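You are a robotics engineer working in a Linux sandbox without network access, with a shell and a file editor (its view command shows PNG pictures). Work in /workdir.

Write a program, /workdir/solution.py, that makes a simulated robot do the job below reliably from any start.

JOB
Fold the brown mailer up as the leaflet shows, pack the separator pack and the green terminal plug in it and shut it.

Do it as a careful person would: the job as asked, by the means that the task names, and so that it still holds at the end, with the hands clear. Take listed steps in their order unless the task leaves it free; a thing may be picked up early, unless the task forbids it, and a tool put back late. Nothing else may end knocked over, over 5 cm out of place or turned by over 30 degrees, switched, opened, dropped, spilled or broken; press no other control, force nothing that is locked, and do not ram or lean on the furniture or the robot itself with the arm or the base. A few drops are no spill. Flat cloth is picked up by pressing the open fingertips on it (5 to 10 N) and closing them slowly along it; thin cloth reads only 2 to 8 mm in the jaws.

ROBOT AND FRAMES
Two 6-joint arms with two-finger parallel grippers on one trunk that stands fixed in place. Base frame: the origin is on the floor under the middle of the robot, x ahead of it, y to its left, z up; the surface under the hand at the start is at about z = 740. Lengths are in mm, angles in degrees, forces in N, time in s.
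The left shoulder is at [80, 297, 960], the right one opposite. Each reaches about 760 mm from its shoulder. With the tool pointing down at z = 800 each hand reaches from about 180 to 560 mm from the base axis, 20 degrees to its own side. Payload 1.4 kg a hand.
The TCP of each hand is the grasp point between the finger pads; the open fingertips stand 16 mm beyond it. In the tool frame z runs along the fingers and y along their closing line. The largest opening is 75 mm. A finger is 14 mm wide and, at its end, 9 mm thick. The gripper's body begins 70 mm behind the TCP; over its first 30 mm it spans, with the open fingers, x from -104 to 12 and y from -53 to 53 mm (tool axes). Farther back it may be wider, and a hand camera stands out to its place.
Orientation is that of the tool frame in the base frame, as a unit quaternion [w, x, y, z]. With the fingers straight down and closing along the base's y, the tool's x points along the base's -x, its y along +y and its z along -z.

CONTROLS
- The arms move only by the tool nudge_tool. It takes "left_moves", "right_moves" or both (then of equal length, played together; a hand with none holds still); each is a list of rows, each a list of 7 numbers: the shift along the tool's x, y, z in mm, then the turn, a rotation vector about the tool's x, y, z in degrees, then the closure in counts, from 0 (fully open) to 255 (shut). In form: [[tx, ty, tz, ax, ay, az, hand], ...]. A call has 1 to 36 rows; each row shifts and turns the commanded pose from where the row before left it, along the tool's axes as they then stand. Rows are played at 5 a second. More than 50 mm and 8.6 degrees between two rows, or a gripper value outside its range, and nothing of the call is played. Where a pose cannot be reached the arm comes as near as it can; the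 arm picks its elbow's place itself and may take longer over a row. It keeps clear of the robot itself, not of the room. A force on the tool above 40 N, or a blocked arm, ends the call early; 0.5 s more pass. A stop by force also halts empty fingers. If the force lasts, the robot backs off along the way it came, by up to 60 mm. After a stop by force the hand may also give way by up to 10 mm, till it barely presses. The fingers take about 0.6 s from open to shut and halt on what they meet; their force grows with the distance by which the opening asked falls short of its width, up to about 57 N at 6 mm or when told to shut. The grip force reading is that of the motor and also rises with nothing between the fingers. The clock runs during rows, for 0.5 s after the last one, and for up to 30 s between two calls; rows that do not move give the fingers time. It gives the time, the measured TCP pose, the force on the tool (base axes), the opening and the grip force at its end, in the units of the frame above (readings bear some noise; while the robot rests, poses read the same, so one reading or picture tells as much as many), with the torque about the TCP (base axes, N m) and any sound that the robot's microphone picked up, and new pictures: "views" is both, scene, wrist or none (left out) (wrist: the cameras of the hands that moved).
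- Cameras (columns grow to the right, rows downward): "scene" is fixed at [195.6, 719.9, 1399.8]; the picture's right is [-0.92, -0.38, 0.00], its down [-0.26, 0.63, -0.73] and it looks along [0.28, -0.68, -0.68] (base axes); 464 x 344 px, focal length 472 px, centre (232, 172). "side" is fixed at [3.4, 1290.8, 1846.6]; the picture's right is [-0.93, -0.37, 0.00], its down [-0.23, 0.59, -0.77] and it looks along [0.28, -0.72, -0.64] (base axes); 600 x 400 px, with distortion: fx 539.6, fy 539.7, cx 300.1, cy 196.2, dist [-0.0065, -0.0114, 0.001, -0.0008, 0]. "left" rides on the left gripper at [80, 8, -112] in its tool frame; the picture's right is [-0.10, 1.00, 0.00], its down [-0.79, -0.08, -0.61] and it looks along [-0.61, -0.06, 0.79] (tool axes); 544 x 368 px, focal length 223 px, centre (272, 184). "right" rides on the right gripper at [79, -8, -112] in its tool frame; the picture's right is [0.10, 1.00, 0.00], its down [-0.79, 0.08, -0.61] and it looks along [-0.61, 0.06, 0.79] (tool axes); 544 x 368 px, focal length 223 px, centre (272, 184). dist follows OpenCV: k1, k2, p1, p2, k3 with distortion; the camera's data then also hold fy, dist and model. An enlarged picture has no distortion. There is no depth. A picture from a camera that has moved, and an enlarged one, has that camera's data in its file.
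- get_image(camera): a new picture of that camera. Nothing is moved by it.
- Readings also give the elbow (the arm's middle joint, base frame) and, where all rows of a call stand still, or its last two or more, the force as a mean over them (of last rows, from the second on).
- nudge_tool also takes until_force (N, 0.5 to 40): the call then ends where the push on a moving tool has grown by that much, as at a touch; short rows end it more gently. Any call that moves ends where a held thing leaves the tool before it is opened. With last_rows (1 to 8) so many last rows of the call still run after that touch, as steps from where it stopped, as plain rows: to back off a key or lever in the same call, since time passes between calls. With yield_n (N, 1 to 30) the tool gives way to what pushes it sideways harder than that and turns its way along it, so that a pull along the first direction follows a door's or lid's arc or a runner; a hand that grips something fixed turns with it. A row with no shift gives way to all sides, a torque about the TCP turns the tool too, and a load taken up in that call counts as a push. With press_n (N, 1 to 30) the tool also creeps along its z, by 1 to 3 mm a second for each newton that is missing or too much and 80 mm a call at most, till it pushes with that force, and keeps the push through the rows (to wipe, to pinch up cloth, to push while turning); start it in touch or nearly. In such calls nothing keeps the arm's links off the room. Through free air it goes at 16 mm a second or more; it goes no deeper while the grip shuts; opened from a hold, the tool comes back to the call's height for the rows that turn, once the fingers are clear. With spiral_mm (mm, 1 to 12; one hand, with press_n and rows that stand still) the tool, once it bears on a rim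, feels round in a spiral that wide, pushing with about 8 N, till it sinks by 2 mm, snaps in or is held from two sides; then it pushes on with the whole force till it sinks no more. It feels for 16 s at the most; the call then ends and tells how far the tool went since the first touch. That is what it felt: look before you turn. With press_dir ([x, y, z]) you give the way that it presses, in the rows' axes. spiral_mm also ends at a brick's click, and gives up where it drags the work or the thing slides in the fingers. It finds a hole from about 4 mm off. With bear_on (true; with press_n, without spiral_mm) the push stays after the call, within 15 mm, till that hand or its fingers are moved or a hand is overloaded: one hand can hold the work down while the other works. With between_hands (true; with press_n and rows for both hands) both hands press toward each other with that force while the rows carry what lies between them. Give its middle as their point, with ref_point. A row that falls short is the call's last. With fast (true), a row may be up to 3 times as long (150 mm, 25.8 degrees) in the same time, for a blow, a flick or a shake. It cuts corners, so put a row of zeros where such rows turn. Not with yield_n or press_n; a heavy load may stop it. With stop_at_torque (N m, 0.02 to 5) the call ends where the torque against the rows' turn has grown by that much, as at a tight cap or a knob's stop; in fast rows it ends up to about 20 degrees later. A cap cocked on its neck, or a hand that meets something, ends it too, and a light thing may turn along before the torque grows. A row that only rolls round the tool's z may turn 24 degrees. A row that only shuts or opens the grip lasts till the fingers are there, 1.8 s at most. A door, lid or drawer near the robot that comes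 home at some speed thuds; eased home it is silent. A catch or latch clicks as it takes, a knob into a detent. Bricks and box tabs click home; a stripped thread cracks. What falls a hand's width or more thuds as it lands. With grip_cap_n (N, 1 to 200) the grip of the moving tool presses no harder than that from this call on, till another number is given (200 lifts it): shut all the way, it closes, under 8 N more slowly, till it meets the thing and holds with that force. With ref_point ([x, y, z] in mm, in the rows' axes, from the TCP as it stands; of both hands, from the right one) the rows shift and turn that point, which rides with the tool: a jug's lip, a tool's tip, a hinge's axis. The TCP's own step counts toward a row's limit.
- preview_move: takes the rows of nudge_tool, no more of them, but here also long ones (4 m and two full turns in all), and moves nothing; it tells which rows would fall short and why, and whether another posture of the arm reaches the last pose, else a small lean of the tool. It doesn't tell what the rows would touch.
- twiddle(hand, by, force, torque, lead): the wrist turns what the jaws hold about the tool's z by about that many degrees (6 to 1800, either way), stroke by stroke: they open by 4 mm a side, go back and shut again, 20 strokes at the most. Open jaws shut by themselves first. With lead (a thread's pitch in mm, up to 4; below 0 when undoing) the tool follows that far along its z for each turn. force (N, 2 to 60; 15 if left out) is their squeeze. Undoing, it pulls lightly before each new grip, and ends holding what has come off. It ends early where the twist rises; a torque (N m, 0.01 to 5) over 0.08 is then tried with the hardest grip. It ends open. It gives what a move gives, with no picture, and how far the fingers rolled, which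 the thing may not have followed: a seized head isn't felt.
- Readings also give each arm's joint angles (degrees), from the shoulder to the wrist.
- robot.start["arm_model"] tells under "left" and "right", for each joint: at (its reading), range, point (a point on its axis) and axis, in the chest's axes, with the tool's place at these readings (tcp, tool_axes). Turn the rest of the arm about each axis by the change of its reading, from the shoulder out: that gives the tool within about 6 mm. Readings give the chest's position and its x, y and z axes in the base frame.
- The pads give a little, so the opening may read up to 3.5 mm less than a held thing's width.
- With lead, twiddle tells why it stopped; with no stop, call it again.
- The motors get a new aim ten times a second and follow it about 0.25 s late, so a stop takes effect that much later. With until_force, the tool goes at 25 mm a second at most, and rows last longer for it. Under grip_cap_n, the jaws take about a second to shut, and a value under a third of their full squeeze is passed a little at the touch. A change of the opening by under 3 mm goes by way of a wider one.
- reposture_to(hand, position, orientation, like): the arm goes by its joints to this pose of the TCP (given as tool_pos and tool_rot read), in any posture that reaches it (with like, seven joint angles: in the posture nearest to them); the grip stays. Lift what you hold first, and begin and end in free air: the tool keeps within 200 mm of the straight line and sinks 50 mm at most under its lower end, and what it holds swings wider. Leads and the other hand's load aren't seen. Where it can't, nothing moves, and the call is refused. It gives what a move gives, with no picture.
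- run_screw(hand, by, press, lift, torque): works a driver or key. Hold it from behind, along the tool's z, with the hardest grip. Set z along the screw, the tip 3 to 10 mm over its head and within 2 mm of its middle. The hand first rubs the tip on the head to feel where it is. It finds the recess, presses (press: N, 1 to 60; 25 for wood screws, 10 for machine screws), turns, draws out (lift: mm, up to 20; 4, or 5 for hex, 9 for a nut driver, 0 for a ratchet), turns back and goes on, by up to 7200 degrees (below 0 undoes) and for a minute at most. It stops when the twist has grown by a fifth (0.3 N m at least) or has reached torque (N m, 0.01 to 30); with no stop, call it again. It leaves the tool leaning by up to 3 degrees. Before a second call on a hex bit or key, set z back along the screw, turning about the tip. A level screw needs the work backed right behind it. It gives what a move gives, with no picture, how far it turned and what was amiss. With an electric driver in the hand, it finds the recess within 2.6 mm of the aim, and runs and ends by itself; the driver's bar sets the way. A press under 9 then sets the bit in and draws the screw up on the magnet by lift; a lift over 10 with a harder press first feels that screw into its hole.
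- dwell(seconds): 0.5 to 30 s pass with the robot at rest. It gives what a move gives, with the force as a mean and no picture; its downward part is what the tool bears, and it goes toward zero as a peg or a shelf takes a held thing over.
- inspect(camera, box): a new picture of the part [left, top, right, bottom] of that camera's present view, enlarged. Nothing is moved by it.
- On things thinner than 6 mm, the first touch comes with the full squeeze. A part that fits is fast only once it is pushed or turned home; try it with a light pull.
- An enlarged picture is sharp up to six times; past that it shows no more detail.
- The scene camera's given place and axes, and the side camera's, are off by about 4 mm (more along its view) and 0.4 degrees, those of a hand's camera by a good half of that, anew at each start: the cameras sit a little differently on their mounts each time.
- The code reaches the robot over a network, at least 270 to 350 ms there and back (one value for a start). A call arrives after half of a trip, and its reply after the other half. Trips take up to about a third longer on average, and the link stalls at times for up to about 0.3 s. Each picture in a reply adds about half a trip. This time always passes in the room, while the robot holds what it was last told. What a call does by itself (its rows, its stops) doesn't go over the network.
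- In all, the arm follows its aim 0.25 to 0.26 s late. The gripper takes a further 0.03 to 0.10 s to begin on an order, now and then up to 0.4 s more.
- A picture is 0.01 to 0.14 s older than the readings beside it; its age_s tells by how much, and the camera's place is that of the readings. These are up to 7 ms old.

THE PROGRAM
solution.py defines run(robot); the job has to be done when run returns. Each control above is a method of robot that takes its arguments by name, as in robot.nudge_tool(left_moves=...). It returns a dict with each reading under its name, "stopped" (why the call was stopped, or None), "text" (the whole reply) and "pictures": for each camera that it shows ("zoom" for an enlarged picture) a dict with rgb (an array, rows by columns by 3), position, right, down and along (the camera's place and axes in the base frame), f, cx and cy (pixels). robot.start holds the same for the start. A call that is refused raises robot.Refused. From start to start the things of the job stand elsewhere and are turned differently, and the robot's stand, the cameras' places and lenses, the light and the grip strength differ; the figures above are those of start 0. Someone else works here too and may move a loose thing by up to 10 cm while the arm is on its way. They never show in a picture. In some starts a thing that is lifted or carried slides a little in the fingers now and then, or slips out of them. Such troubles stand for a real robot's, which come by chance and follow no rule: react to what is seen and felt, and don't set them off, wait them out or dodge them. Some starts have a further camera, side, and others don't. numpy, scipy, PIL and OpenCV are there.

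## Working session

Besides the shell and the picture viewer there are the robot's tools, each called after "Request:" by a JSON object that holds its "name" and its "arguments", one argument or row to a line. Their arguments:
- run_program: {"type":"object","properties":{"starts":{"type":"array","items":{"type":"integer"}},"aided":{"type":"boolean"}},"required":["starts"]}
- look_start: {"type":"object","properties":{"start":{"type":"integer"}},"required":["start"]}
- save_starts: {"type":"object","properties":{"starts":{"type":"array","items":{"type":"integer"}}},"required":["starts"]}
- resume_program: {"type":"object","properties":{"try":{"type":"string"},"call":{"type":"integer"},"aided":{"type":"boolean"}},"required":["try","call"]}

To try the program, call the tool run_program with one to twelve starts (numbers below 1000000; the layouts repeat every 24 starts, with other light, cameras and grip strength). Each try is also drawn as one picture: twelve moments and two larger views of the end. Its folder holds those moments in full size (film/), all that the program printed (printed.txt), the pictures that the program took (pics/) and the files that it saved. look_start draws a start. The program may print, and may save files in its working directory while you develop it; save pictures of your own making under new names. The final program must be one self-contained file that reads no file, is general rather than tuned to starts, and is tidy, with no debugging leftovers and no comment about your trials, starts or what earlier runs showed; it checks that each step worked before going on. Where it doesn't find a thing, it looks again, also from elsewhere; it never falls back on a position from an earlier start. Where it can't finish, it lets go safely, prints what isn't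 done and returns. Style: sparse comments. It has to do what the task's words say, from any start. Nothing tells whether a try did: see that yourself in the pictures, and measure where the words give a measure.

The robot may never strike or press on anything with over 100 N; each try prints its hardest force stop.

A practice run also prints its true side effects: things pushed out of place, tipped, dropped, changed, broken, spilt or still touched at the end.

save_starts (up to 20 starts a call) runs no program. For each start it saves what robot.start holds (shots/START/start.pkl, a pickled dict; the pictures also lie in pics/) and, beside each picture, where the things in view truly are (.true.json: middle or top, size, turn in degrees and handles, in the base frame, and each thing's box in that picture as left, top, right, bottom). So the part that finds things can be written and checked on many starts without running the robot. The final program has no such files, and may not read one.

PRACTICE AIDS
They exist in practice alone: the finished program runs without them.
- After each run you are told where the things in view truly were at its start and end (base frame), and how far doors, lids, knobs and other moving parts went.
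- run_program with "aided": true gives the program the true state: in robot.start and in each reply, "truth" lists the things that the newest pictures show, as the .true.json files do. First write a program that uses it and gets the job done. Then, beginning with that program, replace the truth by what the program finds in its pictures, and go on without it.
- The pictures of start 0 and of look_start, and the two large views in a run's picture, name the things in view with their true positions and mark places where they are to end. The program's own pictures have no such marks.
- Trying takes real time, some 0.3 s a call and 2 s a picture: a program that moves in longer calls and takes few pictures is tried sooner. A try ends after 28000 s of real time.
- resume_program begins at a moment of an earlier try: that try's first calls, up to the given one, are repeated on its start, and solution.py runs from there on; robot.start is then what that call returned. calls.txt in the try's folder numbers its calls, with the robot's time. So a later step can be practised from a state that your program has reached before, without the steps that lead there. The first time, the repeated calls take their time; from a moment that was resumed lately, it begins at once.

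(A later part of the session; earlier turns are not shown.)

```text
truly, parts that move: brown mailer right front ear turns from 90 (shut) to 0 (open) degrees: -0 at the start, -10.8 to 155.3 on the way, 89.5 at the end; brown mailer right outer wall turns from 90 (shut) to 0 (open) degrees: -0 at the start, -0.7 to 90.4 on the way, 89.6 at the end; brown mailer right wall top turns from 90 (shut) to 0 (open) degrees: -0 at the start, -0 to 88 on the way, 84.9 at the end; brown mailer right inner wall turns from 90 (shut) to 0 (open) degrees: 0 at the start, 0 to 129.8 on the way, 94.4 at the end; brown mailer front wall turns from 90 (shut) to 0 (open) degrees: 0 at the start, 0 to 146.3 on the way, 90.9 at the end; brown mailer right back ear turns from 90 (shut) to 0 (open) degrees: 0 at the start, 0 to 172 on the way, 89.5 at the end; brown mailer back wall turns from 90 (shut) to 0 (open) degrees: 0 at the start, 0 to 91.2 on the way, 89.5 at the end; brown mailer left front ear turns from 90 (shut) to 0 (open) degrees: -0 at the start, -10.8 to 169.1 on the way, 89.5 at the end
The mailer is folded, packed and shut.

start 157: the program ran to its end; ended at 1273 s after 816 calls; force stops 0; side effects: none; picture: runs/098_start157/film.png
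truly, at the start (base frame, mm): brown mailer middle [311.0, 144.0, 741.0], turned -92.0 degrees; separator pack middle [467.0, 443.0, 749.0], turned -107.0 degrees; brown mailer inside top [315.0, 144.0, 742.0], turned -92.0 degrees; green terminal plug middle [278.0, -158.0, 749.0], turned 115.0 degrees; brown mailer right wall top middle [306.0, -4.0, 741.0], turned to 0.0 degrees (shut 90.0, open 0.0); brown mailer right outer wall middle [307.0, 28.0, 741.0], turned to -0.0 degrees (shut 90.0, open 0.0); brown mailer right inner wall middle [305.0, -36.0, 741.0], turned to 0.0 degrees (shut 90.0, open 0.0); brown mailer right front ear middle [225.0, 40.0, 741.0], turned to -0.0 degrees (shut 90.0, open 0.0); brown mailer right back ear middle [389.0, 35.0, 741.0], turned to 0.0 degrees (shut 90.0, open 0.0); brown mailer front wall middle [228.0, 147.0, 741.0], turned to 0.0 degrees (shut 90.0, open 0.0); brown mailer back wall middle [394.0, 142.0, 741.0], turned to -0.0 degrees (shut 90.0, open 0.0); brown mailer right lid wing middle [474.0, 39.0, 741.0], turned to 0.0 degrees (shut 90.0, open 0.0); brown mailer left inner wall middle [317.0, 324.0, 741.0], turned to 0.0 degrees (shut 90.0, open 0.0); brown mailer lid middle [477.0, 139.0, 741.0], turned to -0.0 degrees (shut 90.0, open 0.0); brown mailer left front ear middle [233.0, 254.0, 741.0], turned to -0.0 degrees (shut 90.0, open 0.0); brown mailer left outer wall middle [315.0, 260.0, 741.0], turned to -0.0 degrees (shut 90.0, open 0.0)
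truly, at the end (base frame, mm): brown mailer middle [492.0, -103.0, 741.0], turned -33.0 degrees; separator pack middle [471.0, -94.0, 751.0], turned -123.0 degrees; brown mailer inside top [494.0, -100.0, 742.0], turned -33.0 degrees; green terminal plug middle [512.0, -123.0, 751.0], turned -121.0 degrees; brown mailer left wall top middle [421.0, -58.0, 801.0], turned to 84.9 degrees (shut 90.0, open 0.0); brown mailer left lid wing middle [429.0, -62.0, 778.0], turned to 95.9 degrees (shut 90.0, open 0.0); brown mailer left outer wall middle [420.0, -57.0, 771.0], turned to 89.6 degrees (shut 90.0, open 0.0); brown mailer left inner wall middle [424.0, -59.0, 772.0], turned to 94.4 degrees (shut 90.0, open 0.0); brown mailer left back ear middle [438.0, -32.0, 770.0], turned to 89.5 degrees (shut 90.0, open 0.0); brown mailer tuck flap middle [464.0, -146.0, 773.0], turned to 88.0 degrees (shut 90.0, open 0.0); brown mailer front wall middle [463.0, -148.0, 771.0], turned to 91.3 degrees (shut 90.0, open 0.0); brown mailer left front ear middle [406.0, -83.0, 769.0], turned to 89.5 degrees (shut 90.0, open 0.0); brown mailer right front ear middle [546.0, -173.0, 769.0], turned to 89.5 degrees (shut 90.0, open 0.0); brown mailer lid middle [493.0, -101.0, 800.0], turned to 91.6 degrees (shut 90.0, open 0.0); brown mailer right wall top middle [562.0, -148.0, 801.0], turned to 85.0 degrees (shut 90.0, open 0.0); brown mailer right lid wing middle [556.0, -143.0, 778.0], turned to 95.0 degrees (shut 90.0, open 0.0)
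truly, parts that move: brown mailer right wall top turns from 90 (shut) to 0 (open) degrees: 0 at the start, -0.1 to 88.1 on the way, 85 at the end; brown mailer right outer wall turns from 90 (shut) to 0 (open) degrees: -0 at the start, -0.8 to 90.4 on the way, 89.6 at the end; brown mailer right inner wall turns from 90 (shut) to 0 (open) degrees: 0 at the start, 0 to 129 on the way, 94.3 at the end; brown mailer right front ear turns from 90 (shut) to 0 (open) degrees: -0 at the start, -10.5 to 158.3 on the way, 89.5 at the end; brown mailer right back ear turns from 90 (shut) to 0 (open) degrees: 0 at the start, 0 to 172 on the way, 89.5 at the end; brown mailer front wall turns from 90 (shut) to 0 (open) degrees: 0 at the start, 0 to 146.1 on the way, 91.3 at the end; brown mailer back wall turns from 90 (shut) to 0 (open) degrees: -0 at the start, -0.6 to 91.4 on the way, 89.1 at the end; brown mailer right lid wing turns from 90 (shut) to 0 (open) degrees: 0 at the start, 0 to 162.2 on the way, 95 at the end
The mailer is folded, packed and shut.

start 158: the program ran to its end; ended at 1270 s after 841 calls; force stops 0; side effects: none; picture: runs/098_start158/film.png
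truly, at the start (base frame, mm): brown mailer middle [349.0, 155.0, 741.0], turned -113.0 degrees; separator pack middle [586.0, 331.0, 749.0], turned 3.0 degrees; brown mailer inside top [352.0, 153.0, 742.0], turned -113.0 degrees; green terminal plug middle [217.0, -340.0, 749.0], turned -13.0 degrees; brown mailer left front ear middle [315.0, 285.0, 741.0], turned to -0.0 degrees (shut 90.0, open 0.0); brown mailer front wall middle [272.0, 187.0, 741.0], turned to 0.0 degrees (shut 90.0, open 0.0); brown mailer left outer wall middle [394.0, 262.0, 741.0], turned to -0.0 degrees (shut 90.0, open 0.0); brown mailer left wall top middle [407.0, 291.0, 741.0], turned to 0.0 degrees (shut 90.0, open 0.0); brown mailer right inner wall middle [279.0, -11.0, 741.0], turned to 0.0 degrees (shut 90.0, open 0.0); brown mailer left inner wall middle [419.0, 321.0, 741.0], turned to 0.0 degrees (shut 90.0, open 0.0); brown mailer right wall top middle [291.0, 18.0, 741.0], turned to 0.0 degrees (shut 90.0, open 0.0); brown mailer right outer wall middle [304.0, 48.0, 741.0], turned to -0.0 degrees (shut 90.0, open 0.0); brown mailer left back ear middle [466.0, 221.0, 741.0], turned to 0.0 degrees (shut 90.0, open 0.0); brown mailer right front ear middle [232.0, 88.0, 741.0], turned to -0.0 degrees (shut 90.0, open 0.0); brown mailer right back ear middle [383.0, 25.0, 741.0], turned to 0.0 degrees (shut 90.0, open 0.0); brown mailer back wall middle [426.0, 122.0, 741.0], turned to -0.0 degrees (shut 90.0, open 0.0)
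truly, at the end (base frame, mm): brown mailer middle [480.0, -90.0, 741.0], turned -34.0 degrees; separator pack middle [453.0, -74.0, 751.0], turned 52.0 degrees; brown mailer inside top [482.0, -87.0, 742.0], turned -34.0 degrees; green terminal plug middle [498.0, -107.0, 751.0], turned 58.0 degrees; brown mailer left wall top middle [410.0, -43.0, 801.0], turned to 86.3 degrees (shut 90.0, open 0.0); brown mailer left lid wing middle [417.0, -47.0, 778.0], turned to 93.8 degrees (shut 90.0, open 0.0); brown mailer left outer wall middle [409.0, -42.0, 771.0], turned to 89.6 degrees (shut 90.0, open 0.0); brown mailer left inner wall middle [413.0, -45.0, 772.0], turned to 93.0 degrees (shut 90.0, open 0.0); brown mailer tuck flap middle [451.0, -133.0, 773.0], turned to 89.0 degrees (shut 90.0, open 0.0); brown mailer left back ear middle [428.0, -18.0, 769.0], turned to 89.5 degrees (shut 90.0, open 0.0); brown mailer front wall middle [450.0, -134.0, 771.0], turned to 90.6 degrees (shut 90.0, open 0.0); brown mailer left front ear middle [394.0, -68.0, 769.0], turned to 89.5 degrees (shut 90.0, open 0.0); brown mailer right front ear middle [532.0, -162.0, 769.0], turned to 89.5 degrees (shut 90.0, open 0.0); brown mailer right wall top middle [549.0, -138.0, 801.0], turned to 85.8 degrees (shut 90.0, open 0.0); brown mailer lid middle [480.0, -89.0, 801.0], turned to 90.6 degrees (shut 90.0, open 0.0); brown mailer right lid wing middle [542.0, -133.0, 778.0], turned to 94.9 degrees (shut 90.0, open 0.0)
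truly, parts that move: brown mailer left front ear turns from 90 (shut) to 0 (open) degrees: -0 at the start, -10.1 to 168.4 on the way, 89.5 at the end; brown mailer front wall turns from 90 (shut) to 0 (open) degrees: 0 at the start, 0 to 145.9 on the way, 90.6 at the end; brown mailer left outer wall turns from 90 (shut) to 0 (open) degrees: -0 at the start, -0.6 to 90.5 on the way, 89.6 at the end; brown mailer left wall top turns from 90 (shut) to 0 (open) degrees: 0 at the start, 0 to 88.3 on the way, 86.3 at the end; brown mailer right inner wall turns from 90 (shut) to 0 (open) degrees: 0 at the start, -0.1 to 129.6 on the way, 93.5 at the end; brown mailer left inner wall turns from 90 (shut) to 0 (open) degrees: 0 at the start, -0.4 to 128.9 on the way, 93 at the end; brown mailer right wall top turns from 90 (shut) to 0 (open) degrees: 0 at the start, 0 to 88.5 on the way, 85.8 at the end; brown mailer right outer wall turns from 90 (shut) to 0 (open) degrees: -0 at the start, -0.6 to 90.4 on the way, 89.6 at the end
The mailer is folded, packed and shut.

start 159: the program ran to its end; ended at 1213 s after 800 calls; force stops 0; side effects: none; picture: runs/098_start159/film.png
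truly, at the start (base frame, mm): brown mailer middle [376.0, 51.0, 741.0], turned -115.0 degrees; separator pack middle [512.0, 228.0, 751.0], turned -118.0 degrees; brown mailer inside top [379.0, 50.0, 742.0], turned -115.0 degrees; green terminal plug middle [455.0, -203.0, 749.0], turned 51.0 degrees; brown mailer right inner wall middle [298.0, -111.0, 741.0], turned to -0.0 degrees (shut 90.0, open 0.0); brown mailer right wall top middle [312.0, -83.0, 741.0], turned to -0.0 degrees (shut 90.0, open 0.0); brown mailer right outer wall middle [326.0, -54.0, 741.0], turned to -0.0 degrees (shut 90.0, open 0.0); brown mailer right back ear middle [404.0, -80.0, 741.0], turned to 0.0 degrees (shut 90.0, open 0.0); brown mailer right front ear middle [256.0, -10.0, 741.0], turned to -0.0 degrees (shut 90.0, open 0.0); brown mailer right lid wing middle [484.0, -111.0, 741.0], turned to 0.0 degrees (shut 90.0, open 0.0); brown mailer back wall middle [451.0, 15.0, 741.0], turned to 0.0 degrees (shut 90.0, open 0.0); brown mailer front wall middle [301.0, 87.0, 741.0], turned to -0.0 degrees (shut 90.0, open 0.0); brown mailer lid middle [525.0, -20.0, 741.0], turned to -0.0 degrees (shut 90.0, open 0.0); brown mailer tuck flap middle [597.0, -54.0, 741.0], turned to -0.0 degrees (shut 90.0, open 0.0); brown mailer left back ear middle [495.0, 113.0, 741.0], turned to 0.0 degrees (shut 90.0, open 0.0); brown mailer left outer wall middle [425.0, 156.0, 741.0], turned to -0.0 degrees (shut 90.0, open 0.0)
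truly, at the end (base frame, mm): brown mailer middle [492.0, -83.0, 741.0], turned -33.0 degrees; separator pack middle [473.0, -69.0, 751.0], turned -124.0 degrees; brown mailer inside top [494.0, -80.0, 742.0], turned -33.0 degrees; green terminal plug middle [514.0, -99.0, 751.0], turned 59.0 degrees; brown mailer left wall top middle [421.0, -38.0, 801.0], turned to 85.6 degrees (shut 90.0, open 0.0); brown mailer left lid wing middle [429.0, -41.0, 777.0], turned to 94.7 degrees (shut 90.0, open 0.0); brown mailer left outer wall middle [420.0, -37.0, 771.0], turned to 89.6 degrees (shut 90.0, open 0.0); brown mailer left inner wall middle [424.0, -40.0, 772.0], turned to 93.7 degrees (shut 90.0, open 0.0); brown mailer front wall middle [463.0, -128.0, 771.0], turned to 91.3 degrees (shut 90.0, open 0.0); brown mailer left back ear middle [438.0, -13.0, 770.0], turned to 89.5 degrees (shut 90.0, open 0.0); brown mailer tuck flap middle [464.0, -126.0, 770.0], turned to 86.7 degrees (shut 90.0, open 0.0); brown mailer left front ear middle [406.0, -63.0, 769.0], turned to 89.5 degrees (shut 90.0, open 0.0); brown mailer right front ear middle [546.0, -153.0, 769.0], turned to 89.5 degrees (shut 90.0, open 0.0); brown mailer lid middle [493.0, -82.0, 799.0], turned to 92.8 degrees (shut 90.0, open 0.0); brown mailer right wall top middle [562.0, -129.0, 801.0], turned to 83.7 degrees (shut 90.0, open 0.0); brown mailer right lid wing middle [556.0, -123.0, 777.0], turned to 95.2 degrees (shut 90.0, open 0.0)
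truly, parts that move: brown mailer right inner wall turns from 90 (shut) to 0 (open) degrees: -0 at the start, -0 to 131.3 on the way, 95.6 at the end; brown mailer right wall top turns from 90 (shut) to 0 (open) degrees: -0 at the start, -1.1 to 87.4 on the way, 83.7 at the end; brown mailer right outer wall turns from 90 (shut) to 0 (open) degrees: -0 at the start, -0.5 to 90.4 on the way, 89.6 at the end; brown mailer right back ear turns from 90 (shut) to 0 (open) degrees: 0 at the start, 0 to 172 on the way, 89.5 at the end; brown mailer right front ear turns from 90 (shut) to 0 (open) degrees: -0 at the start, -10.3 to 160.3 on the way, 89.5 at the end; brown mailer right lid wing turns from 90 (shut) to 0 (open) degrees: 0 at the start, 0 to 163.7 on the way, 95.2 at the end; brown mailer back wall turns from 90 (shut) to 0 (open) degrees: 0 at the start, -0.4 to 91.3 on the way, 89.2 at the end; brown mailer front wall turns from 90 (shut) to 0 (open) degrees: -0 at the start, -0 to 146 on the way, 91.3 at the end
The mailer is folded, packed and shut.

start 160: the program ran to its end; ended at 1317 s after 875 calls; force stops 0; side effects: none; picture: runs/098_start160/film.png
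truly, at the start (base frame, mm): brown mailer middle [391.0, -41.0, 741.0], turned -38.0 degrees; separator pack middle [679.0, 243.0, 749.0], turned -7.0 degrees; brown mailer inside top [393.0, -38.0, 742.0], turned -38.0 degrees; green terminal plug middle [613.0, -309.0, 749.0], turned 112.0 degrees; brown mailer left lid wing middle [416.0, 152.0, 741.0], turned to 0.0 degrees (shut 90.0, open 0.0); brown mailer right front ear middle [424.0, -171.0, 741.0], turned to -0.0 degrees (shut 90.0, open 0.0)
truly, at the end (base frame, mm): brown mailer middle [457.0, -97.0, 741.0], turned -36.0 degrees; separator pack middle [435.0, -83.0, 751.0], turned 52.0 degrees; brown mailer inside top [459.0, -94.0, 742.0], turned -36.0 degrees; green terminal plug middle [478.0, -115.0, 751.0], turned -125.0 degrees; brown mailer left wall top middle [389.0, -47.0, 801.0], turned to 86.7 degrees (shut 90.0, open 0.0); brown mailer left lid wing middle [396.0, -51.0, 779.0], turned to 93.9 degrees (shut 90.0, open 0.0); brown mailer left outer wall middle [388.0, -46.0, 771.0], turned to 89.6 degrees (shut 90.0, open 0.0); brown mailer left inner wall middle [392.0, -49.0, 772.0], turned to 92.6 degrees (shut 90.0, open 0.0); brown mailer left back ear middle [408.0, -23.0, 770.0], turned to 89.5 degrees (shut 90.0, open 0.0); brown mailer tuck flap middle [427.0, -138.0, 774.0], turned to 88.7 degrees (shut 90.0, open 0.0); brown mailer front wall middle [425.0, -139.0, 771.0], turned to 91.2 degrees (shut 90.0, open 0.0); brown mailer left front ear middle [372.0, -71.0, 769.0], turned to 89.5 degrees (shut 90.0, open 0.0); brown mailer right front ear middle [506.0, -170.0, 769.0], turned to 89.5 degrees (shut 90.0, open 0.0); brown mailer right wall top middle [524.0,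 -147.0, 801.0], turned to 84.3 degrees (shut 90.0, open 0.0); brown mailer lid middle [458.0, -95.0, 801.0], turned to 90.9 degrees (shut 90.0, open 0.0); brown mailer right lid wing middle [518.0, -141.0, 779.0], turned to 94.6 degrees (shut 90.0, open 0.0)
truly, parts that move: brown mailer left lid wing turns from 90 (shut) to 0 (open) degrees: 0 at the start, -1.3 to 162.1 on the way, 93.9 at the end; brown mailer right front ear turns from 90 (shut) to 0 (open) degrees: -0 at the start, -10.9 to 153.2 on the way, 89.5 at the end; brown mailer left back ear turns from 90 (shut) to 0 (open) degrees: 0 at the start, 0 to 172 on the way, 89.5 at the end; brown mailer left wall top turns from 90 (shut) to 0 (open) degrees: -0 at the start, -0 to 88.7 on the way, 86.7 at the end; brown mailer left outer wall turns from 90 (shut) to 0 (open) degrees: -0 at the start, -0.1 to 90.4 on the way, 89.6 at the end; brown mailer left inner wall turns from 90 (shut) to 0 (open) degrees: -0 at the start, -0.4 to 127.9 on the way, 92.6 at the end; brown mailer front wall turns from 90 (shut) to 0 (open) degrees: 0 at the start, -0.3 to 146.3 on the way, 91.2 at the end; brown mailer back wall turns from 90 (shut) to 0 (open) degrees: -0 at the start, -0.5 to 90.5 on the way, 89.2 at the end
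The mailer is folded, packed and shut.

start 161: the program ran to its end; ended at 1304 s after 882 calls; force stops 0; side effects: none; picture: runs/098_start161/film.png
truly, at the start (base frame, mm): brown mailer middle [427.0, 86.0, 741.0], turned -104.0 degrees; separator pack middle [342.0, 308.0, 749.0], turned -118.0 degrees; brown mailer inside top [431.0, 85.0, 742.0], turned -104.0 degrees; green terminal plug middle [618.0, -188.0, 749.0], turned -70.0 degrees; brown mailer left front ear middle [374.0, 209.0, 741.0], turned to -0.0 degrees (shut 90.0, open 0.0); brown mailer front wall middle [346.0, 106.0, 741.0], turned to 0.0 degrees (shut 90.0, open 0.0); brown mailer left outer wall middle [455.0, 198.0, 741.0], turned to -0.0 degrees (shut 90.0, open 0.0); brown mailer left wall top middle [463.0, 229.0, 741.0], turned to 0.0 degrees (shut 90.0, open 0.0); brown mailer left inner wall middle [471.0, 260.0, 741.0], turned to 0.0 degrees (shut 90.0, open 0.0); brown mailer left back ear middle [532.0, 169.0, 741.0], turned to 0.0 degrees (shut 90.0, open 0.0); brown mailer right front ear middle [321.0, 2.0, 741.0], turned to -0.0 degrees (shut 90.0, open 0.0); brown mailer back wall middle [508.0, 65.0, 741.0], turned to -0.0 degrees (shut 90.0, open 0.0); brown mailer right outer wall middle [398.0, -27.0, 741.0], turned to -0.0 degrees (shut 90.0, open 0.0); brown mailer right wall top middle [390.0, -58.0, 741.0], turned to 0.0 degrees (shut 90.0, open 0.0); brown mailer right back ear middle [480.0, -38.0, 741.0], turned to 0.0 degrees (shut 90.0, open 0.0); brown mailer left lid wing middle [613.0, 142.0, 741.0], turned to 0.0 degrees (shut 90.0, open 0.0)
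truly, at the end (base frame, mm): brown mailer middle [457.0, -97.0, 741.0], turned -33.0 degrees; separator pack middle [440.0, -80.0, 751.0], turned -127.0 degrees; green terminal plug middle [476.0, -118.0, 751.0], turned 59.0 degrees; brown mailer left wall top middle [386.0, -52.0, 801.0], turned to 85.5 degrees (shut 90.0, open 0.0); brown mailer left lid wing middle [393.0, -55.0, 777.0], turned to 92.1 degrees (shut 90.0, open 0.0); brown mailer left outer wall middle [384.0, -51.0, 771.0], turned to 89.6 degrees (shut 90.0, open 0.0); brown mailer left inner wall middle [389.0, -54.0, 772.0], turned to 93.8 degrees (shut 90.0, open 0.0); brown mailer left back ear middle [403.0, -27.0, 770.0], turned to 89.5 degrees (shut 90.0, open 0.0); brown mailer left front ear middle [371.0, -77.0, 769.0], turned to 89.5 degrees (shut 90.0, open 0.0); brown mailer front wall middle [428.0, -142.0, 771.0], turned to 91.3 degrees (shut 90.0, open 0.0); brown mailer tuck flap middle [429.0, -140.0, 770.0], turned to 86.5 degrees (shut 90.0, open 0.0); brown mailer right front ear middle [511.0, -167.0, 769.0], turned to 89.5 degrees (shut 90.0, open 0.0); brown mailer lid middle [458.0, -96.0, 799.0], turned to 92.9 degrees (shut 90.0, open 0.0); brown mailer right wall top middle [527.0, -143.0, 801.0], turned to 83.6 degrees (shut 90.0, open 0.0); brown mailer right lid wing middle [522.0, -137.0, 777.0], turned to 93.8 degrees (shut 90.0, open 0.0); brown mailer right inner wall middle [525.0, -141.0, 772.0], turned to 95.7 degrees (shut 90.0, open 0.0)
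truly, parts that move: brown mailer left front ear turns from 90 (shut) to 0 (open) degrees: -0 at the start, -10.5 to 168 on the way, 89.5 at the end; brown mailer front wall turns from 90 (shut) to 0 (open) degrees: 0 at the start, 0 to 146.1 on the way, 91.3 at the end; brown mailer left outer wall turns from 90 (shut) to 0 (open) degrees: -0 at the start, -0.6 to 90.4 on the way, 89.6 at the end; brown mailer left wall top turns from 90 (shut) to 0 (open) degrees: 0 at the start, 0 to 89.1 on the way, 85.5 at the end; brown mailer left inner wall turns from 90 (shut) to 0 (open) degrees: 0 at the start, -0.6 to 129.2 on the way, 93.8 at the end; brown mailer left back ear turns from 90 (shut) to 0 (open) degrees: 0 at the start, 0 to 172 on the way, 89.5 at the end; brown mailer right front ear turns from 90 (shut) to 0 (open) degrees: -0 at the start, -10.5 to 157.9 on the way, 89.5 at the end; brown mailer back wall turns from 90 (shut) to 0 (open) degrees: -0 at the start, -0.7 to 91 on the way, 89.3 at the end
The mailer is folded, packed and shut.

start 162: the program ran to its end; ended at 1235 s after 824 calls; force stops 0; side effects: none; picture: runs/098_start162/film.png
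truly, at the start (base frame, mm): brown mailer middle [347.0, 98.0, 741.0], turned -64.0 degrees; separator pack middle [449.0, 315.0, 750.0], turned -180.0 degrees; brown mailer inside top [351.0, 99.0, 742.0], turned -64.0 degrees; green terminal plug middle [551.0, -166.0, 749.0], turned 94.0 degrees; brown mailer left back ear middle [375.0, 229.0, 741.0], turned to 0.0 degrees (shut 90.0, open 0.0); brown mailer left inner wall middle [270.0, 260.0, 741.0], turned to 0.0 degrees (shut 90.0, open 0.0); brown mailer left lid wing middle [455.0, 260.0, 741.0], turned to -0.0 degrees (shut 90.0, open 0.0); brown mailer left wall top middle [284.0, 231.0, 741.0], turned to 0.0 degrees (shut 90.0, open 0.0); brown mailer left outer wall middle [297.0, 202.0, 741.0], turned to 0.0 degrees (shut 90.0, open 0.0); brown mailer back wall middle [423.0, 134.0, 741.0], turned to -0.0 degrees (shut 90.0, open 0.0); brown mailer lid middle [497.0, 169.0, 741.0], turned to -0.0 degrees (shut 90.0, open 0.0); brown mailer left front ear middle [228.0, 159.0, 741.0], turned to -0.0 degrees (shut 90.0, open 0.0); brown mailer tuck flap middle [569.0, 203.0, 741.0], turned to 0.0 degrees (shut 90.0, open 0.0); brown mailer front wall middle [272.0, 62.0, 741.0], turned to -0.0 degrees (shut 90.0, open 0.0); brown mailer right lid wing middle [541.0, 79.0, 741.0], turned to 0.0 degrees (shut 90.0, open 0.0); brown mailer right back ear middle [467.0, 36.0, 741.0], turned to 0.0 degrees (shut 90.0, open 0.0)
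truly, at the end (base frame, mm): brown mailer middle [474.0, -71.0, 741.0], turned -35.0 degrees; separator pack middle [454.0, -55.0, 751.0], turned -126.0 degrees; brown mailer inside top [476.0, -67.0, 742.0], turned -35.0 degrees; green terminal plug middle [496.0, -88.0, 751.0], turned 55.0 degrees; brown mailer left wall top middle [405.0, -23.0, 801.0], turned to 86.4 degrees (shut 90.0, open 0.0); brown mailer left lid wing middle [414.0, -27.0, 777.0], turned to 98.3 degrees (shut 90.0, open 0.0); brown mailer left outer wall middle [403.0, -22.0, 771.0], turned to 89.6 degrees (shut 90.0, open 0.0); brown mailer left inner wall middle [407.0, -24.0, 772.0], turned to 92.9 degrees (shut 90.0, open 0.0); brown mailer front wall middle [443.0, -114.0, 771.0], turned to 91.3 degrees (shut 90.0, open 0.0); brown mailer tuck flap middle [445.0, -112.0, 770.0], turned to 86.6 degrees (shut 90.0, open 0.0); brown mailer left back ear middle [422.0, 2.0, 770.0], turned to 89.5 degrees (shut 90.0, open 0.0); brown mailer left front ear middle [388.0, -47.0, 769.0], turned to 89.5 degrees (shut 90.0, open 0.0); brown mailer right front ear middle [525.0, -143.0, 769.0], turned to 89.5 degrees (shut 90.0, open 0.0); brown mailer right wall top middle [542.0, -119.0, 801.0], turned to 85.8 degrees (shut 90.0, open 0.0); brown mailer lid middle [475.0, -69.0, 799.0], turned to 92.9 degrees (shut 90.0, open 0.0); brown mailer right lid wing middle [536.0, -112.0, 777.0], turned to 98.2 degrees (shut 90.0, open 0.0)
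truly, parts that move: brown mailer left back ear turns from 90 (shut) to 0 (open) degrees: 0 at the start, 0 to 172 on the way, 89.5 at the end; brown mailer left inner wall turns from 90 (shut) to 0 (open) degrees: 0 at the start, -0.4 to 132 on the way, 92.9 at the end; brown mailer left lid wing turns from 90 (shut) to 0 (open) degrees: -0 at the start, -0.4 to 165 on the way, 98.3 at the end; brown mailer left wall top turns from 90 (shut) to 0 (open) degrees: 0 at the start, 0 to 88.3 on the way, 86.4 at the end; brown mailer left outer wall turns from 90 (shut) to 0 (open) degrees: 0 at the start, -0.2 to 90.4 on the way, 89.6 at the end; brown mailer back wall turns from 90 (shut) to 0 (open) degrees: -0 at the start, -0.5 to 91 on the way, 89.3 at the end; brown mailer lid turns from 90 (shut) to 0 (open) degrees: -0 at the start, -2 to 98.9 on the way, 92.9 at the end; brown mailer left front ear turns from 90 (shut) to 0 (open) degrees: -0 at the start, -10.4 to 168 on the way, 89.5 at the end
The mailer is folded, packed and shut.

start 163: the program ran to its end; ended at 1129 s after 774 calls; force stops 0; side effects: none; picture: runs/098_start163/film.png
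truly, at the start (base frame, mm): brown mailer middle [278.0, -4.0, 741.0], turned -104.0 degrees; separator pack middle [525.0, 357.0, 749.0], turned -48.0 degrees; brown mailer inside top [282.0, -5.0, 742.0], turned -104.0 degrees; green terminal plug middle [595.0, -185.0, 749.0], turned -51.0 degrees; brown mailer right inner wall middle [235.0, -179.0, 741.0], turned to 0.0 degrees (shut 90.0, open 0.0); brown mailer right wall top middle [243.0, -148.0, 741.0], turned to 0.0 degrees (shut 90.0, open 0.0); brown mailer right back ear middle [332.0, -127.0, 741.0], turned to 0.0 degrees (shut 90.0, open 0.0); brown mailer right outer wall middle [250.0, -117.0, 741.0], turned to -0.0 degrees (shut 90.0, open 0.0); brown mailer right lid wing middle [417.0, -141.0, 741.0], turned to 0.0 degrees (shut 90.0, open 0.0); brown mailer left inner wall middle [321.0, 171.0, 741.0], turned to 0.0 degrees (shut 90.0, open 0.0); brown mailer right front ear middle [173.0, -88.0, 741.0], turned to -0.0 degrees (shut 90.0, open 0.0); spare chain link middle [712.0, 583.0, 761.0], turned -5.0 degrees
truly, at the end (base frame, mm): brown mailer middle [477.0, -97.0, 741.0], turned -37.0 degrees; separator pack middle [459.0, -86.0, 751.0], turned 53.0 degrees; brown mailer inside top [479.0, -94.0, 742.0], turned -37.0 degrees; green terminal plug middle [500.0, -115.0, 751.0], turned 54.0 degrees; brown mailer left wall top middle [410.0, -47.0, 801.0], turned to 86.8 degrees (shut 90.0, open 0.0); brown mailer left lid wing middle [416.0, -51.0, 778.0], turned to 93.0 degrees (shut 90.0, open 0.0); brown mailer left outer wall middle [408.0, -46.0, 771.0], turned to 89.6 degrees (shut 90.0, open 0.0); brown mailer left inner wall middle [412.0, -49.0, 772.0], turned to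 92.5 degrees (shut 90.0, open 0.0); brown mailer left back ear middle [428.0, -23.0, 770.0], turned to 89.5 degrees (shut 90.0, open 0.0); brown mailer left front ear middle [392.0, -71.0, 769.0], turned to 89.5 degrees (shut 90.0, open 0.0); brown mailer tuck flap middle [446.0, -138.0, 774.0], turned to 88.6 degrees (shut 90.0, open 0.0); brown mailer front wall middle [445.0, -140.0, 771.0], turned to 91.3 degrees (shut 90.0, open 0.0); brown mailer right front ear middle [526.0, -171.0, 769.0], turned to 89.5 degrees (shut 90.0, open 0.0); brown mailer lid middle [478.0, -96.0, 801.0], turned to 91.0 degrees (shut 90.0, open 0.0); brown mailer right wall top middle [544.0, -147.0, 801.0], turned to 84.4 degrees (shut 90.0, open 0.0); brown mailer right lid wing middle [537.0, -142.0, 779.0], turned to 96.4 degrees (shut 90.0, open 0.0)
truly, parts that move: brown mailer right inner wall turns from 90 (shut) to 0 (open) degrees: 0 at the start, 0 to 129.2 on the way, 94.9 at the end; brown mailer right wall top turns from 90 (shut) to 0 (open) degrees: 0 at the start, 0 to 87.8 on the way, 84.4 at the end; brown mailer right back ear turns from 90 (shut) to 0 (open) degrees: 0 at the start, 0 to 172 on the way, 89.5 at the end; brown mailer right outer wall turns from 90 (shut) to 0 (open) degrees: -0 at the start, -0.5 to 90.4 on the way, 89.6 at the end; brown mailer right lid wing turns from 90 (shut) to 0 (open) degrees: 0 at the start, 0 to 164.3 on the way, 96.4 at the end; brown mailer left inner wall turns from 90 (shut) to 0 (open) degrees: 0 at the start, -0.4 to 136.7 on the way, 92.5 at the end; brown mailer right front ear turns from 90 (shut) to 0 (open) degrees: -0 at the start, -10.1 to 159.6 on the way, 89.5 at the end; brown mailer left wall top turns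 from 90 (shut) to 0 (open) degrees: 0 at the start, -4.8 to 88.6 on the way, 86.8 at the end
The mailer is folded, packed and shut.

start 164: the program ran to its end; ended at 1211 s after 822 calls; force stops 0; side effects: none; picture: runs/098_start164/film.png
truly, at the start (base frame, mm): brown mailer middle [335.0, 25.0, 741.0], turned -115.0 degrees; separator pack middle [410.0, 242.0, 750.0], turned 92.0 degrees; brown mailer inside top [339.0, 24.0, 742.0], turned -115.0 degrees; green terminal plug middle [443.0, -221.0, 749.0], turned 31.0 degrees; brown mailer left inner wall middle [411.0, 189.0, 741.0], turned to -0.0 degrees (shut 90.0, open 0.0); brown mailer left front ear middle [306.0, 157.0, 741.0], turned to -0.0 degrees (shut 90.0, open 0.0); brown mailer left wall top middle [397.0, 160.0, 741.0], turned to -0.0 degrees (shut 90.0, open 0.0); brown mailer right inner wall middle [260.0, -138.0, 741.0], turned to 0.0 degrees (shut 90.0, open 0.0); spare chain link middle [712.0, 583.0, 761.0], turned -5.0 degrees; brown mailer right lid wing middle [446.0, -135.0, 741.0], turned to 0.0 degrees (shut 90.0, open 0.0)
truly, at the end (base frame, mm): brown mailer middle [474.0, -103.0, 741.0], turned -36.0 degrees; separator pack middle [454.0, -89.0, 751.0], turned -128.0 degrees; brown mailer inside top [476.0, -99.0, 742.0], turned -36.0 degrees; green terminal plug middle [492.0, -122.0, 751.0], turned 55.0 degrees; brown mailer left wall top middle [407.0, -53.0, 801.0], turned to 86.0 degrees (shut 90.0, open 0.0); brown mailer left lid wing middle [414.0, -56.0, 777.0], turned to 95.0 degrees (shut 90.0, open 0.0); brown mailer left outer wall middle [405.0, -52.0, 771.0], turned to 89.6 degrees (shut 90.0, open 0.0); brown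 mailer left inner wall middle [409.0, -55.0, 772.0], turned to 93.3 degrees (shut 90.0, open 0.0); brown mailer left back ear middle [425.0, -28.0, 770.0], turned to 89.5 degrees (shut 90.0, open 0.0); brown mailer front wall middle [443.0, -145.0, 771.0], turned to 91.3 degrees (shut 90.0, open 0.0); brown mailer left front ear middle [389.0, -77.0, 769.0], turned to 89.5 degrees (shut 90.0, open 0.0); brown mailer tuck flap middle [444.0, -143.0, 770.0], turned to 86.6 degrees (shut 90.0, open 0.0); brown mailer right front ear middle [524.0, -176.0, 769.0], turned to 89.5 degrees (shut 90.0, open 0.0); brown mailer right wall top middle [542.0, -152.0, 801.0], turned to 86.3 degrees (shut 90.0, open 0.0); brown mailer lid middle [475.0, -101.0, 799.0], turned to 92.9 degrees (shut 90.0, open 0.0); brown mailer right lid wing middle [535.0, -146.0, 777.0], turned to 96.4 degrees (shut 90.0, open 0.0)
truly, parts that move: brown mailer left inner wall turns from 90 (shut) to 0 (open) degrees: -0 at the start, -0.6 to 129.8 on the way, 93.3 at the end; brown mailer left front ear turns from 90 (shut) to 0 (open) degrees: -0 at the start, -10.8 to 172 on the way, 89.5 at the end; brown mailer left wall top turns from 90 (shut) to 0 (open) degrees: -0 at the start, -0 to 88.6 on the way, 86 at the end; brown mailer right inner wall turns from 90 (shut) to 0 (open) degrees: 0 at the start, 0 to 128.7 on the way, 93 at the end; brown mailer right lid wing turns from 90 (shut) to 0 (open) degrees: 0 at the start, 0 to 165.5 on the way, 96.4 at the end; brown mailer right back ear turns from 90 (shut) to 0 (open) degrees: 0 at the start, 0 to 172 on the way, 89.5 at the end; brown mailer right wall top turns from 90 (shut) to 0 (open) degrees: 0 at the start, 0 to 89 on the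 way, 86.3 at the end; brown mailer left outer wall turns from 90 (shut) to 0 (open) degrees: -0 at the start, -0.5 to 90.4 on the way, 89.6 at the end
The mailer is folded, packed and shut.

start 165: the program ran to its end; ended at 1387 s after 912 calls; force stops 2, the hardest at 40 N; side effects: none; picture: runs/098_start165/film.png
truly, at the start (base frame, mm): brown mailer middle [473.0, -40.0, 741.0], turned -157.0 degrees; separator pack middle [456.0, 230.0, 749.0], turned 46.0 degrees; brown mailer inside top [475.0, -44.0, 742.0], turned -157.0 degrees; green terminal plug middle [451.0, -345.0, 749.0], turned -5.0 degrees; brown mailer right front ear middle [343.0, -5.0, 741.0], turned to -0.0 degrees (shut 90.0, open 0.0); brown mailer front wall middle [441.0, 37.0, 741.0], turned to 0.0 degrees (shut 90.0, open 0.0); brown mailer right outer wall middle [366.0, -84.0, 741.0], turned to -0.0 degrees (shut 90.0, open 0.0); brown mailer right wall top middle [336.0, -97.0, 741.0], turned to 0.0 degrees (shut 90.0, open 0.0); brown mailer right back ear middle [406.0, -157.0, 741.0], turned to 0.0 degrees (shut 90.0, open 0.0); brown mailer right inner wall middle [307.0, -109.0, 741.0], turned to 0.0 degrees (shut 90.0, open 0.0); brown mailer right lid wing middle [445.0, -233.0, 741.0], turned to 0.0 degrees (shut 90.0, open 0.0); brown mailer left front ear middle [540.0, 77.0, 741.0], turned to -0.0 degrees (shut 90.0, open 0.0); brown mailer back wall middle [505.0, -117.0, 741.0], turned to -0.0 degrees (shut 90.0, open 0.0); brown mailer lid middle [537.0, -193.0, 741.0], turned to -0.0 degrees (shut 90.0, open 0.0); brown mailer left outer wall middle [580.0, 4.0, 741.0], turned to -0.0 degrees (shut 90.0, open 0.0); brown mailer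 tuck flap middle [567.0, -266.0, 741.0], turned to -0.0 degrees (shut 90.0, open 0.0)
truly, at the end (base frame, mm): brown mailer middle [468.0, -80.0, 741.0], turned -35.0 degrees; separator pack middle [449.0, -66.0, 751.0], turned 54.0 degrees; brown mailer inside top [470.0, -77.0, 742.0], turned -35.0 degrees; brown mailer left wall top middle [400.0, -32.0, 801.0], turned to 86.9 degrees (shut 90.0, open 0.0); brown mailer left lid wing middle [406.0, -35.0, 778.0], turned to 93.1 degrees (shut 90.0, open 0.0); brown mailer left outer wall middle [398.0, -31.0, 771.0], turned to 89.6 degrees (shut 90.0, open 0.0); brown mailer left inner wall middle [402.0, -33.0, 772.0], turned to 92.4 degrees (shut 90.0, open 0.0); brown mailer left back ear middle [417.0, -7.0, 770.0], turned to 89.5 degrees (shut 90.0, open 0.0); brown mailer left front ear middle [383.0, -56.0, 769.0], turned to 89.5 degrees (shut 90.0, open 0.0); brown mailer front wall middle [437.0, -123.0, 771.0], turned to 91.3 degrees (shut 90.0, open 0.0); brown mailer tuck flap middle [438.0, -122.0, 772.0], turned to 87.7 degrees (shut 90.0, open 0.0); brown mailer right front ear middle [519.0, -153.0, 769.0], turned to 89.5 degrees (shut 90.0, open 0.0); brown mailer lid middle [469.0, -79.0, 800.0], turned to 91.8 degrees (shut 90.0, open 0.0); brown mailer right wall top middle [536.0, -129.0, 801.0], turned to 84.0 degrees (shut 90.0, open 0.0); brown mailer right lid wing middle [529.0, -123.0, 778.0], turned to 97.3 degrees (shut 90.0, open 0.0); brown mailer right inner wall middle [534.0, -127.0, 772.0], turned to 95.3 degrees (shut 90.0, open 0.0)
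truly, parts that move: brown mailer right front ear turns from 90 (shut) to 0 (open) degrees: -0 at the start, -10.4 to 160.3 on the way, 89.5 at the end; brown mailer front wall turns from 90 (shut) to 0 (open) degrees: 0 at the start, 0 to 146.1 on the way, 91.3 at the end; brown mailer right outer wall turns from 90 (shut) to 0 (open) degrees: -0 at the start, -0.7 to 90.4 on the way, 89.6 at the end; brown mailer right wall top turns from 90 (shut) to 0 (open) degrees: 0 at the start, 0 to 87.7 on the way, 84 at the end; brown mailer right back ear turns from 90 (shut) to 0 (open) degrees: 0 at the start, 0 to 172 on the way, 89.5 at the end; brown mailer right inner wall turns from 90 (shut) to 0 (open) degrees: 0 at the start, -0.1 to 131.6 on the way, 95.3 at the end; brown mailer right lid wing turns from 90 (shut) to 0 (open) degrees: 0 at the start, 0 to 164.1 on the way, 97.3 at the end; brown mailer left front ear turns from 90 (shut) to 0 (open) degrees: -0 at the start, -10.4 to 168 on the way, 89.5 at the end
The mailer is folded, packed and shut.
```

```bash
cd /workdir && tail -n 36 runs/098_start155/calls.txt | tr '\n' ';'; echo; grep -n "reposture" runs/098_start165/calls.txt | tr '\n' ';'; echo; grep -n "dwell" runs/098_start165/calls.txt | tr '\n' ';'; echo; grep -h "pressed" runs/09[56]_start*/log.txt | grep -v "^   pressed (" | cut -c1-200 | awk '{print $2,$3}' | sort | uniq -c; grep -l "passed its limit" runs/*/log.txt | tr '\n' ' '; grep -n "def roll_side" -A45 solution.py | sed -n 14,45p
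```

```text
408 628.6 s preview_move;409 632.3 s nudge_tool;410 632.8 s preview_move;411 638.5 s nudge_tool;412 638.8 s preview_move;413 640.5 s nudge_tool;414 640.9 s preview_move;415 643.2 s nudge_tool;416 643.5 s get_image;417 644.9 s preview_move;418 647.6 s nudge_tool;419 648.0 s preview_move;420 649.8 s nudge_tool;421 650.3 s preview_move;422 656.4 s nudge_tool;423 656.8 s preview_move;424 659.8 s nudge_tool;425 660.9 s nudge_tool;426 662.0 s nudge_tool;427 662.4 s preview_move;428 664.1 s nudge_tool;429 666.9 s nudge_tool;430 667.3 s preview_move;431 670.8 s nudge_tool;432 672.5 s nudge_tool;433 672.9 s preview_move;434 675.1 s nudge_tool;435 676.8 s nudge_tool;436 677.1 s preview_move;437 679.2 s nudge_tool;438 681.0 s nudge_tool;439 681.4 s preview_move;440 683.5 s nudge_tool;441 685.3 s nudge_tool;442 685.7 s preview_move;443 687.7 s nudge_tool;
128:128 153.1 s reposture_to;132:132 156.9 s reposture_to;145:145 174.9 s reposture_to;149:149 178.6 s reposture_to;589:589 897.0 s reposture_to;600:600 910.5 s reposture_to;
462:462 644.7 s dwell;486:486 716.7 s dwell;487:487 727.6 s dwell;708:708 1051.8 s dwell;740:740 1104.2 s dwell;779:779 1172.4 s dwell;790:790 1204.1 s dwell;898:898 1368.7 s dwell;
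     34 10 16
      2 7 20
runs/074_start2/log.txt runs/077_start13/log.txt runs/089_start114/log.txt 1414-            arms.heard, extra = "", max(self.angles[hand + " inner wall"] - 25, 0)
1415-            if self.angles.get(hand + " outer wall", 0) < 20:
1416-                arms.go(hand, finger(225, 80, 0, 35), swing=True)
1417-                arms.go(hand, finger(225, 18, 0, 35), finger(225, 7, 0, 35), wait=1)
1418-                lift = [pushing(outer, min(inner + 1.3 * extra, 88), *hold, depth + extra / 4) for outer, inner, *hold, depth in SIDE_LIFT]
1419-            else:
1420-                arms.go(hand, self.straddle(hand, 95), swing=True)
1421-                lift = [finger(*stage) for stage in SIDE_CATCH]
1422-            arms.go(hand, *lift, step=10)
1423-            arms.go(hand, pushing(90, 90, 52, 22, 14), finger(44, 48, 44, 14, 50), finger(47, 37, 41, 6, 55), finger(48, 33, 40, 3, 57),
1424-                    step=10, wait=1)
1425-            arms.settle(hand, tries=2)
1426-            arms.go(hand, finger(59.5, 30, 30, 0, 57), finger(72.5, 27, 18, -3, 57), finger(80, 24, 10, -4, 57, 4 + give), step=8, wait=3)
1427-            for width, tilt, force, back in LOCKING_GRIPS:
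1428-                high, low = (finger(78 - tilt / 2, z, width, tilt, 57, back + give) for z in (19, 11))
1429-                stroke = [low._replace(force=-8 * UP)] * 5 + [low._replace(force=-force * UP)] * 7 + [high]
1430-                arms.go(hand, *[aim._replace(at=low.R @ [0, 0, -88]) for aim in stroke], step=4, wait=2)
1431-                if arms.heard.count("click") > 1:
1432-                    break
1433-            arms.go(hand, finger(80, 20, 13, -4, 57, 4), finger(72, 32, 24, -2, 55), step=8, wait=2)
1434-            self.angles.update({f"{hand} {name}": 90 for name in ("outer wall", "wall top", "inner wall", "front ear", "back ear")})
1435-            if "click" in arms.heard:
1436-                return
1437-            self.look_at_side(hand)
1438-        raise Trouble(f"the tabs of the {hand} wall did not click home")
1439-
1440-    def look_at_side(self, hand):
1441-        """Lets go of a side that is not locked and sees how far it springs back."""
1442-        names = [f"{hand} {name}" for name in ("outer wall", "wall top", "inner wall")]
1443-        self.leave_side(hand)
1444-        self.watch(hand)
1445-        views = self.views(hand)
```

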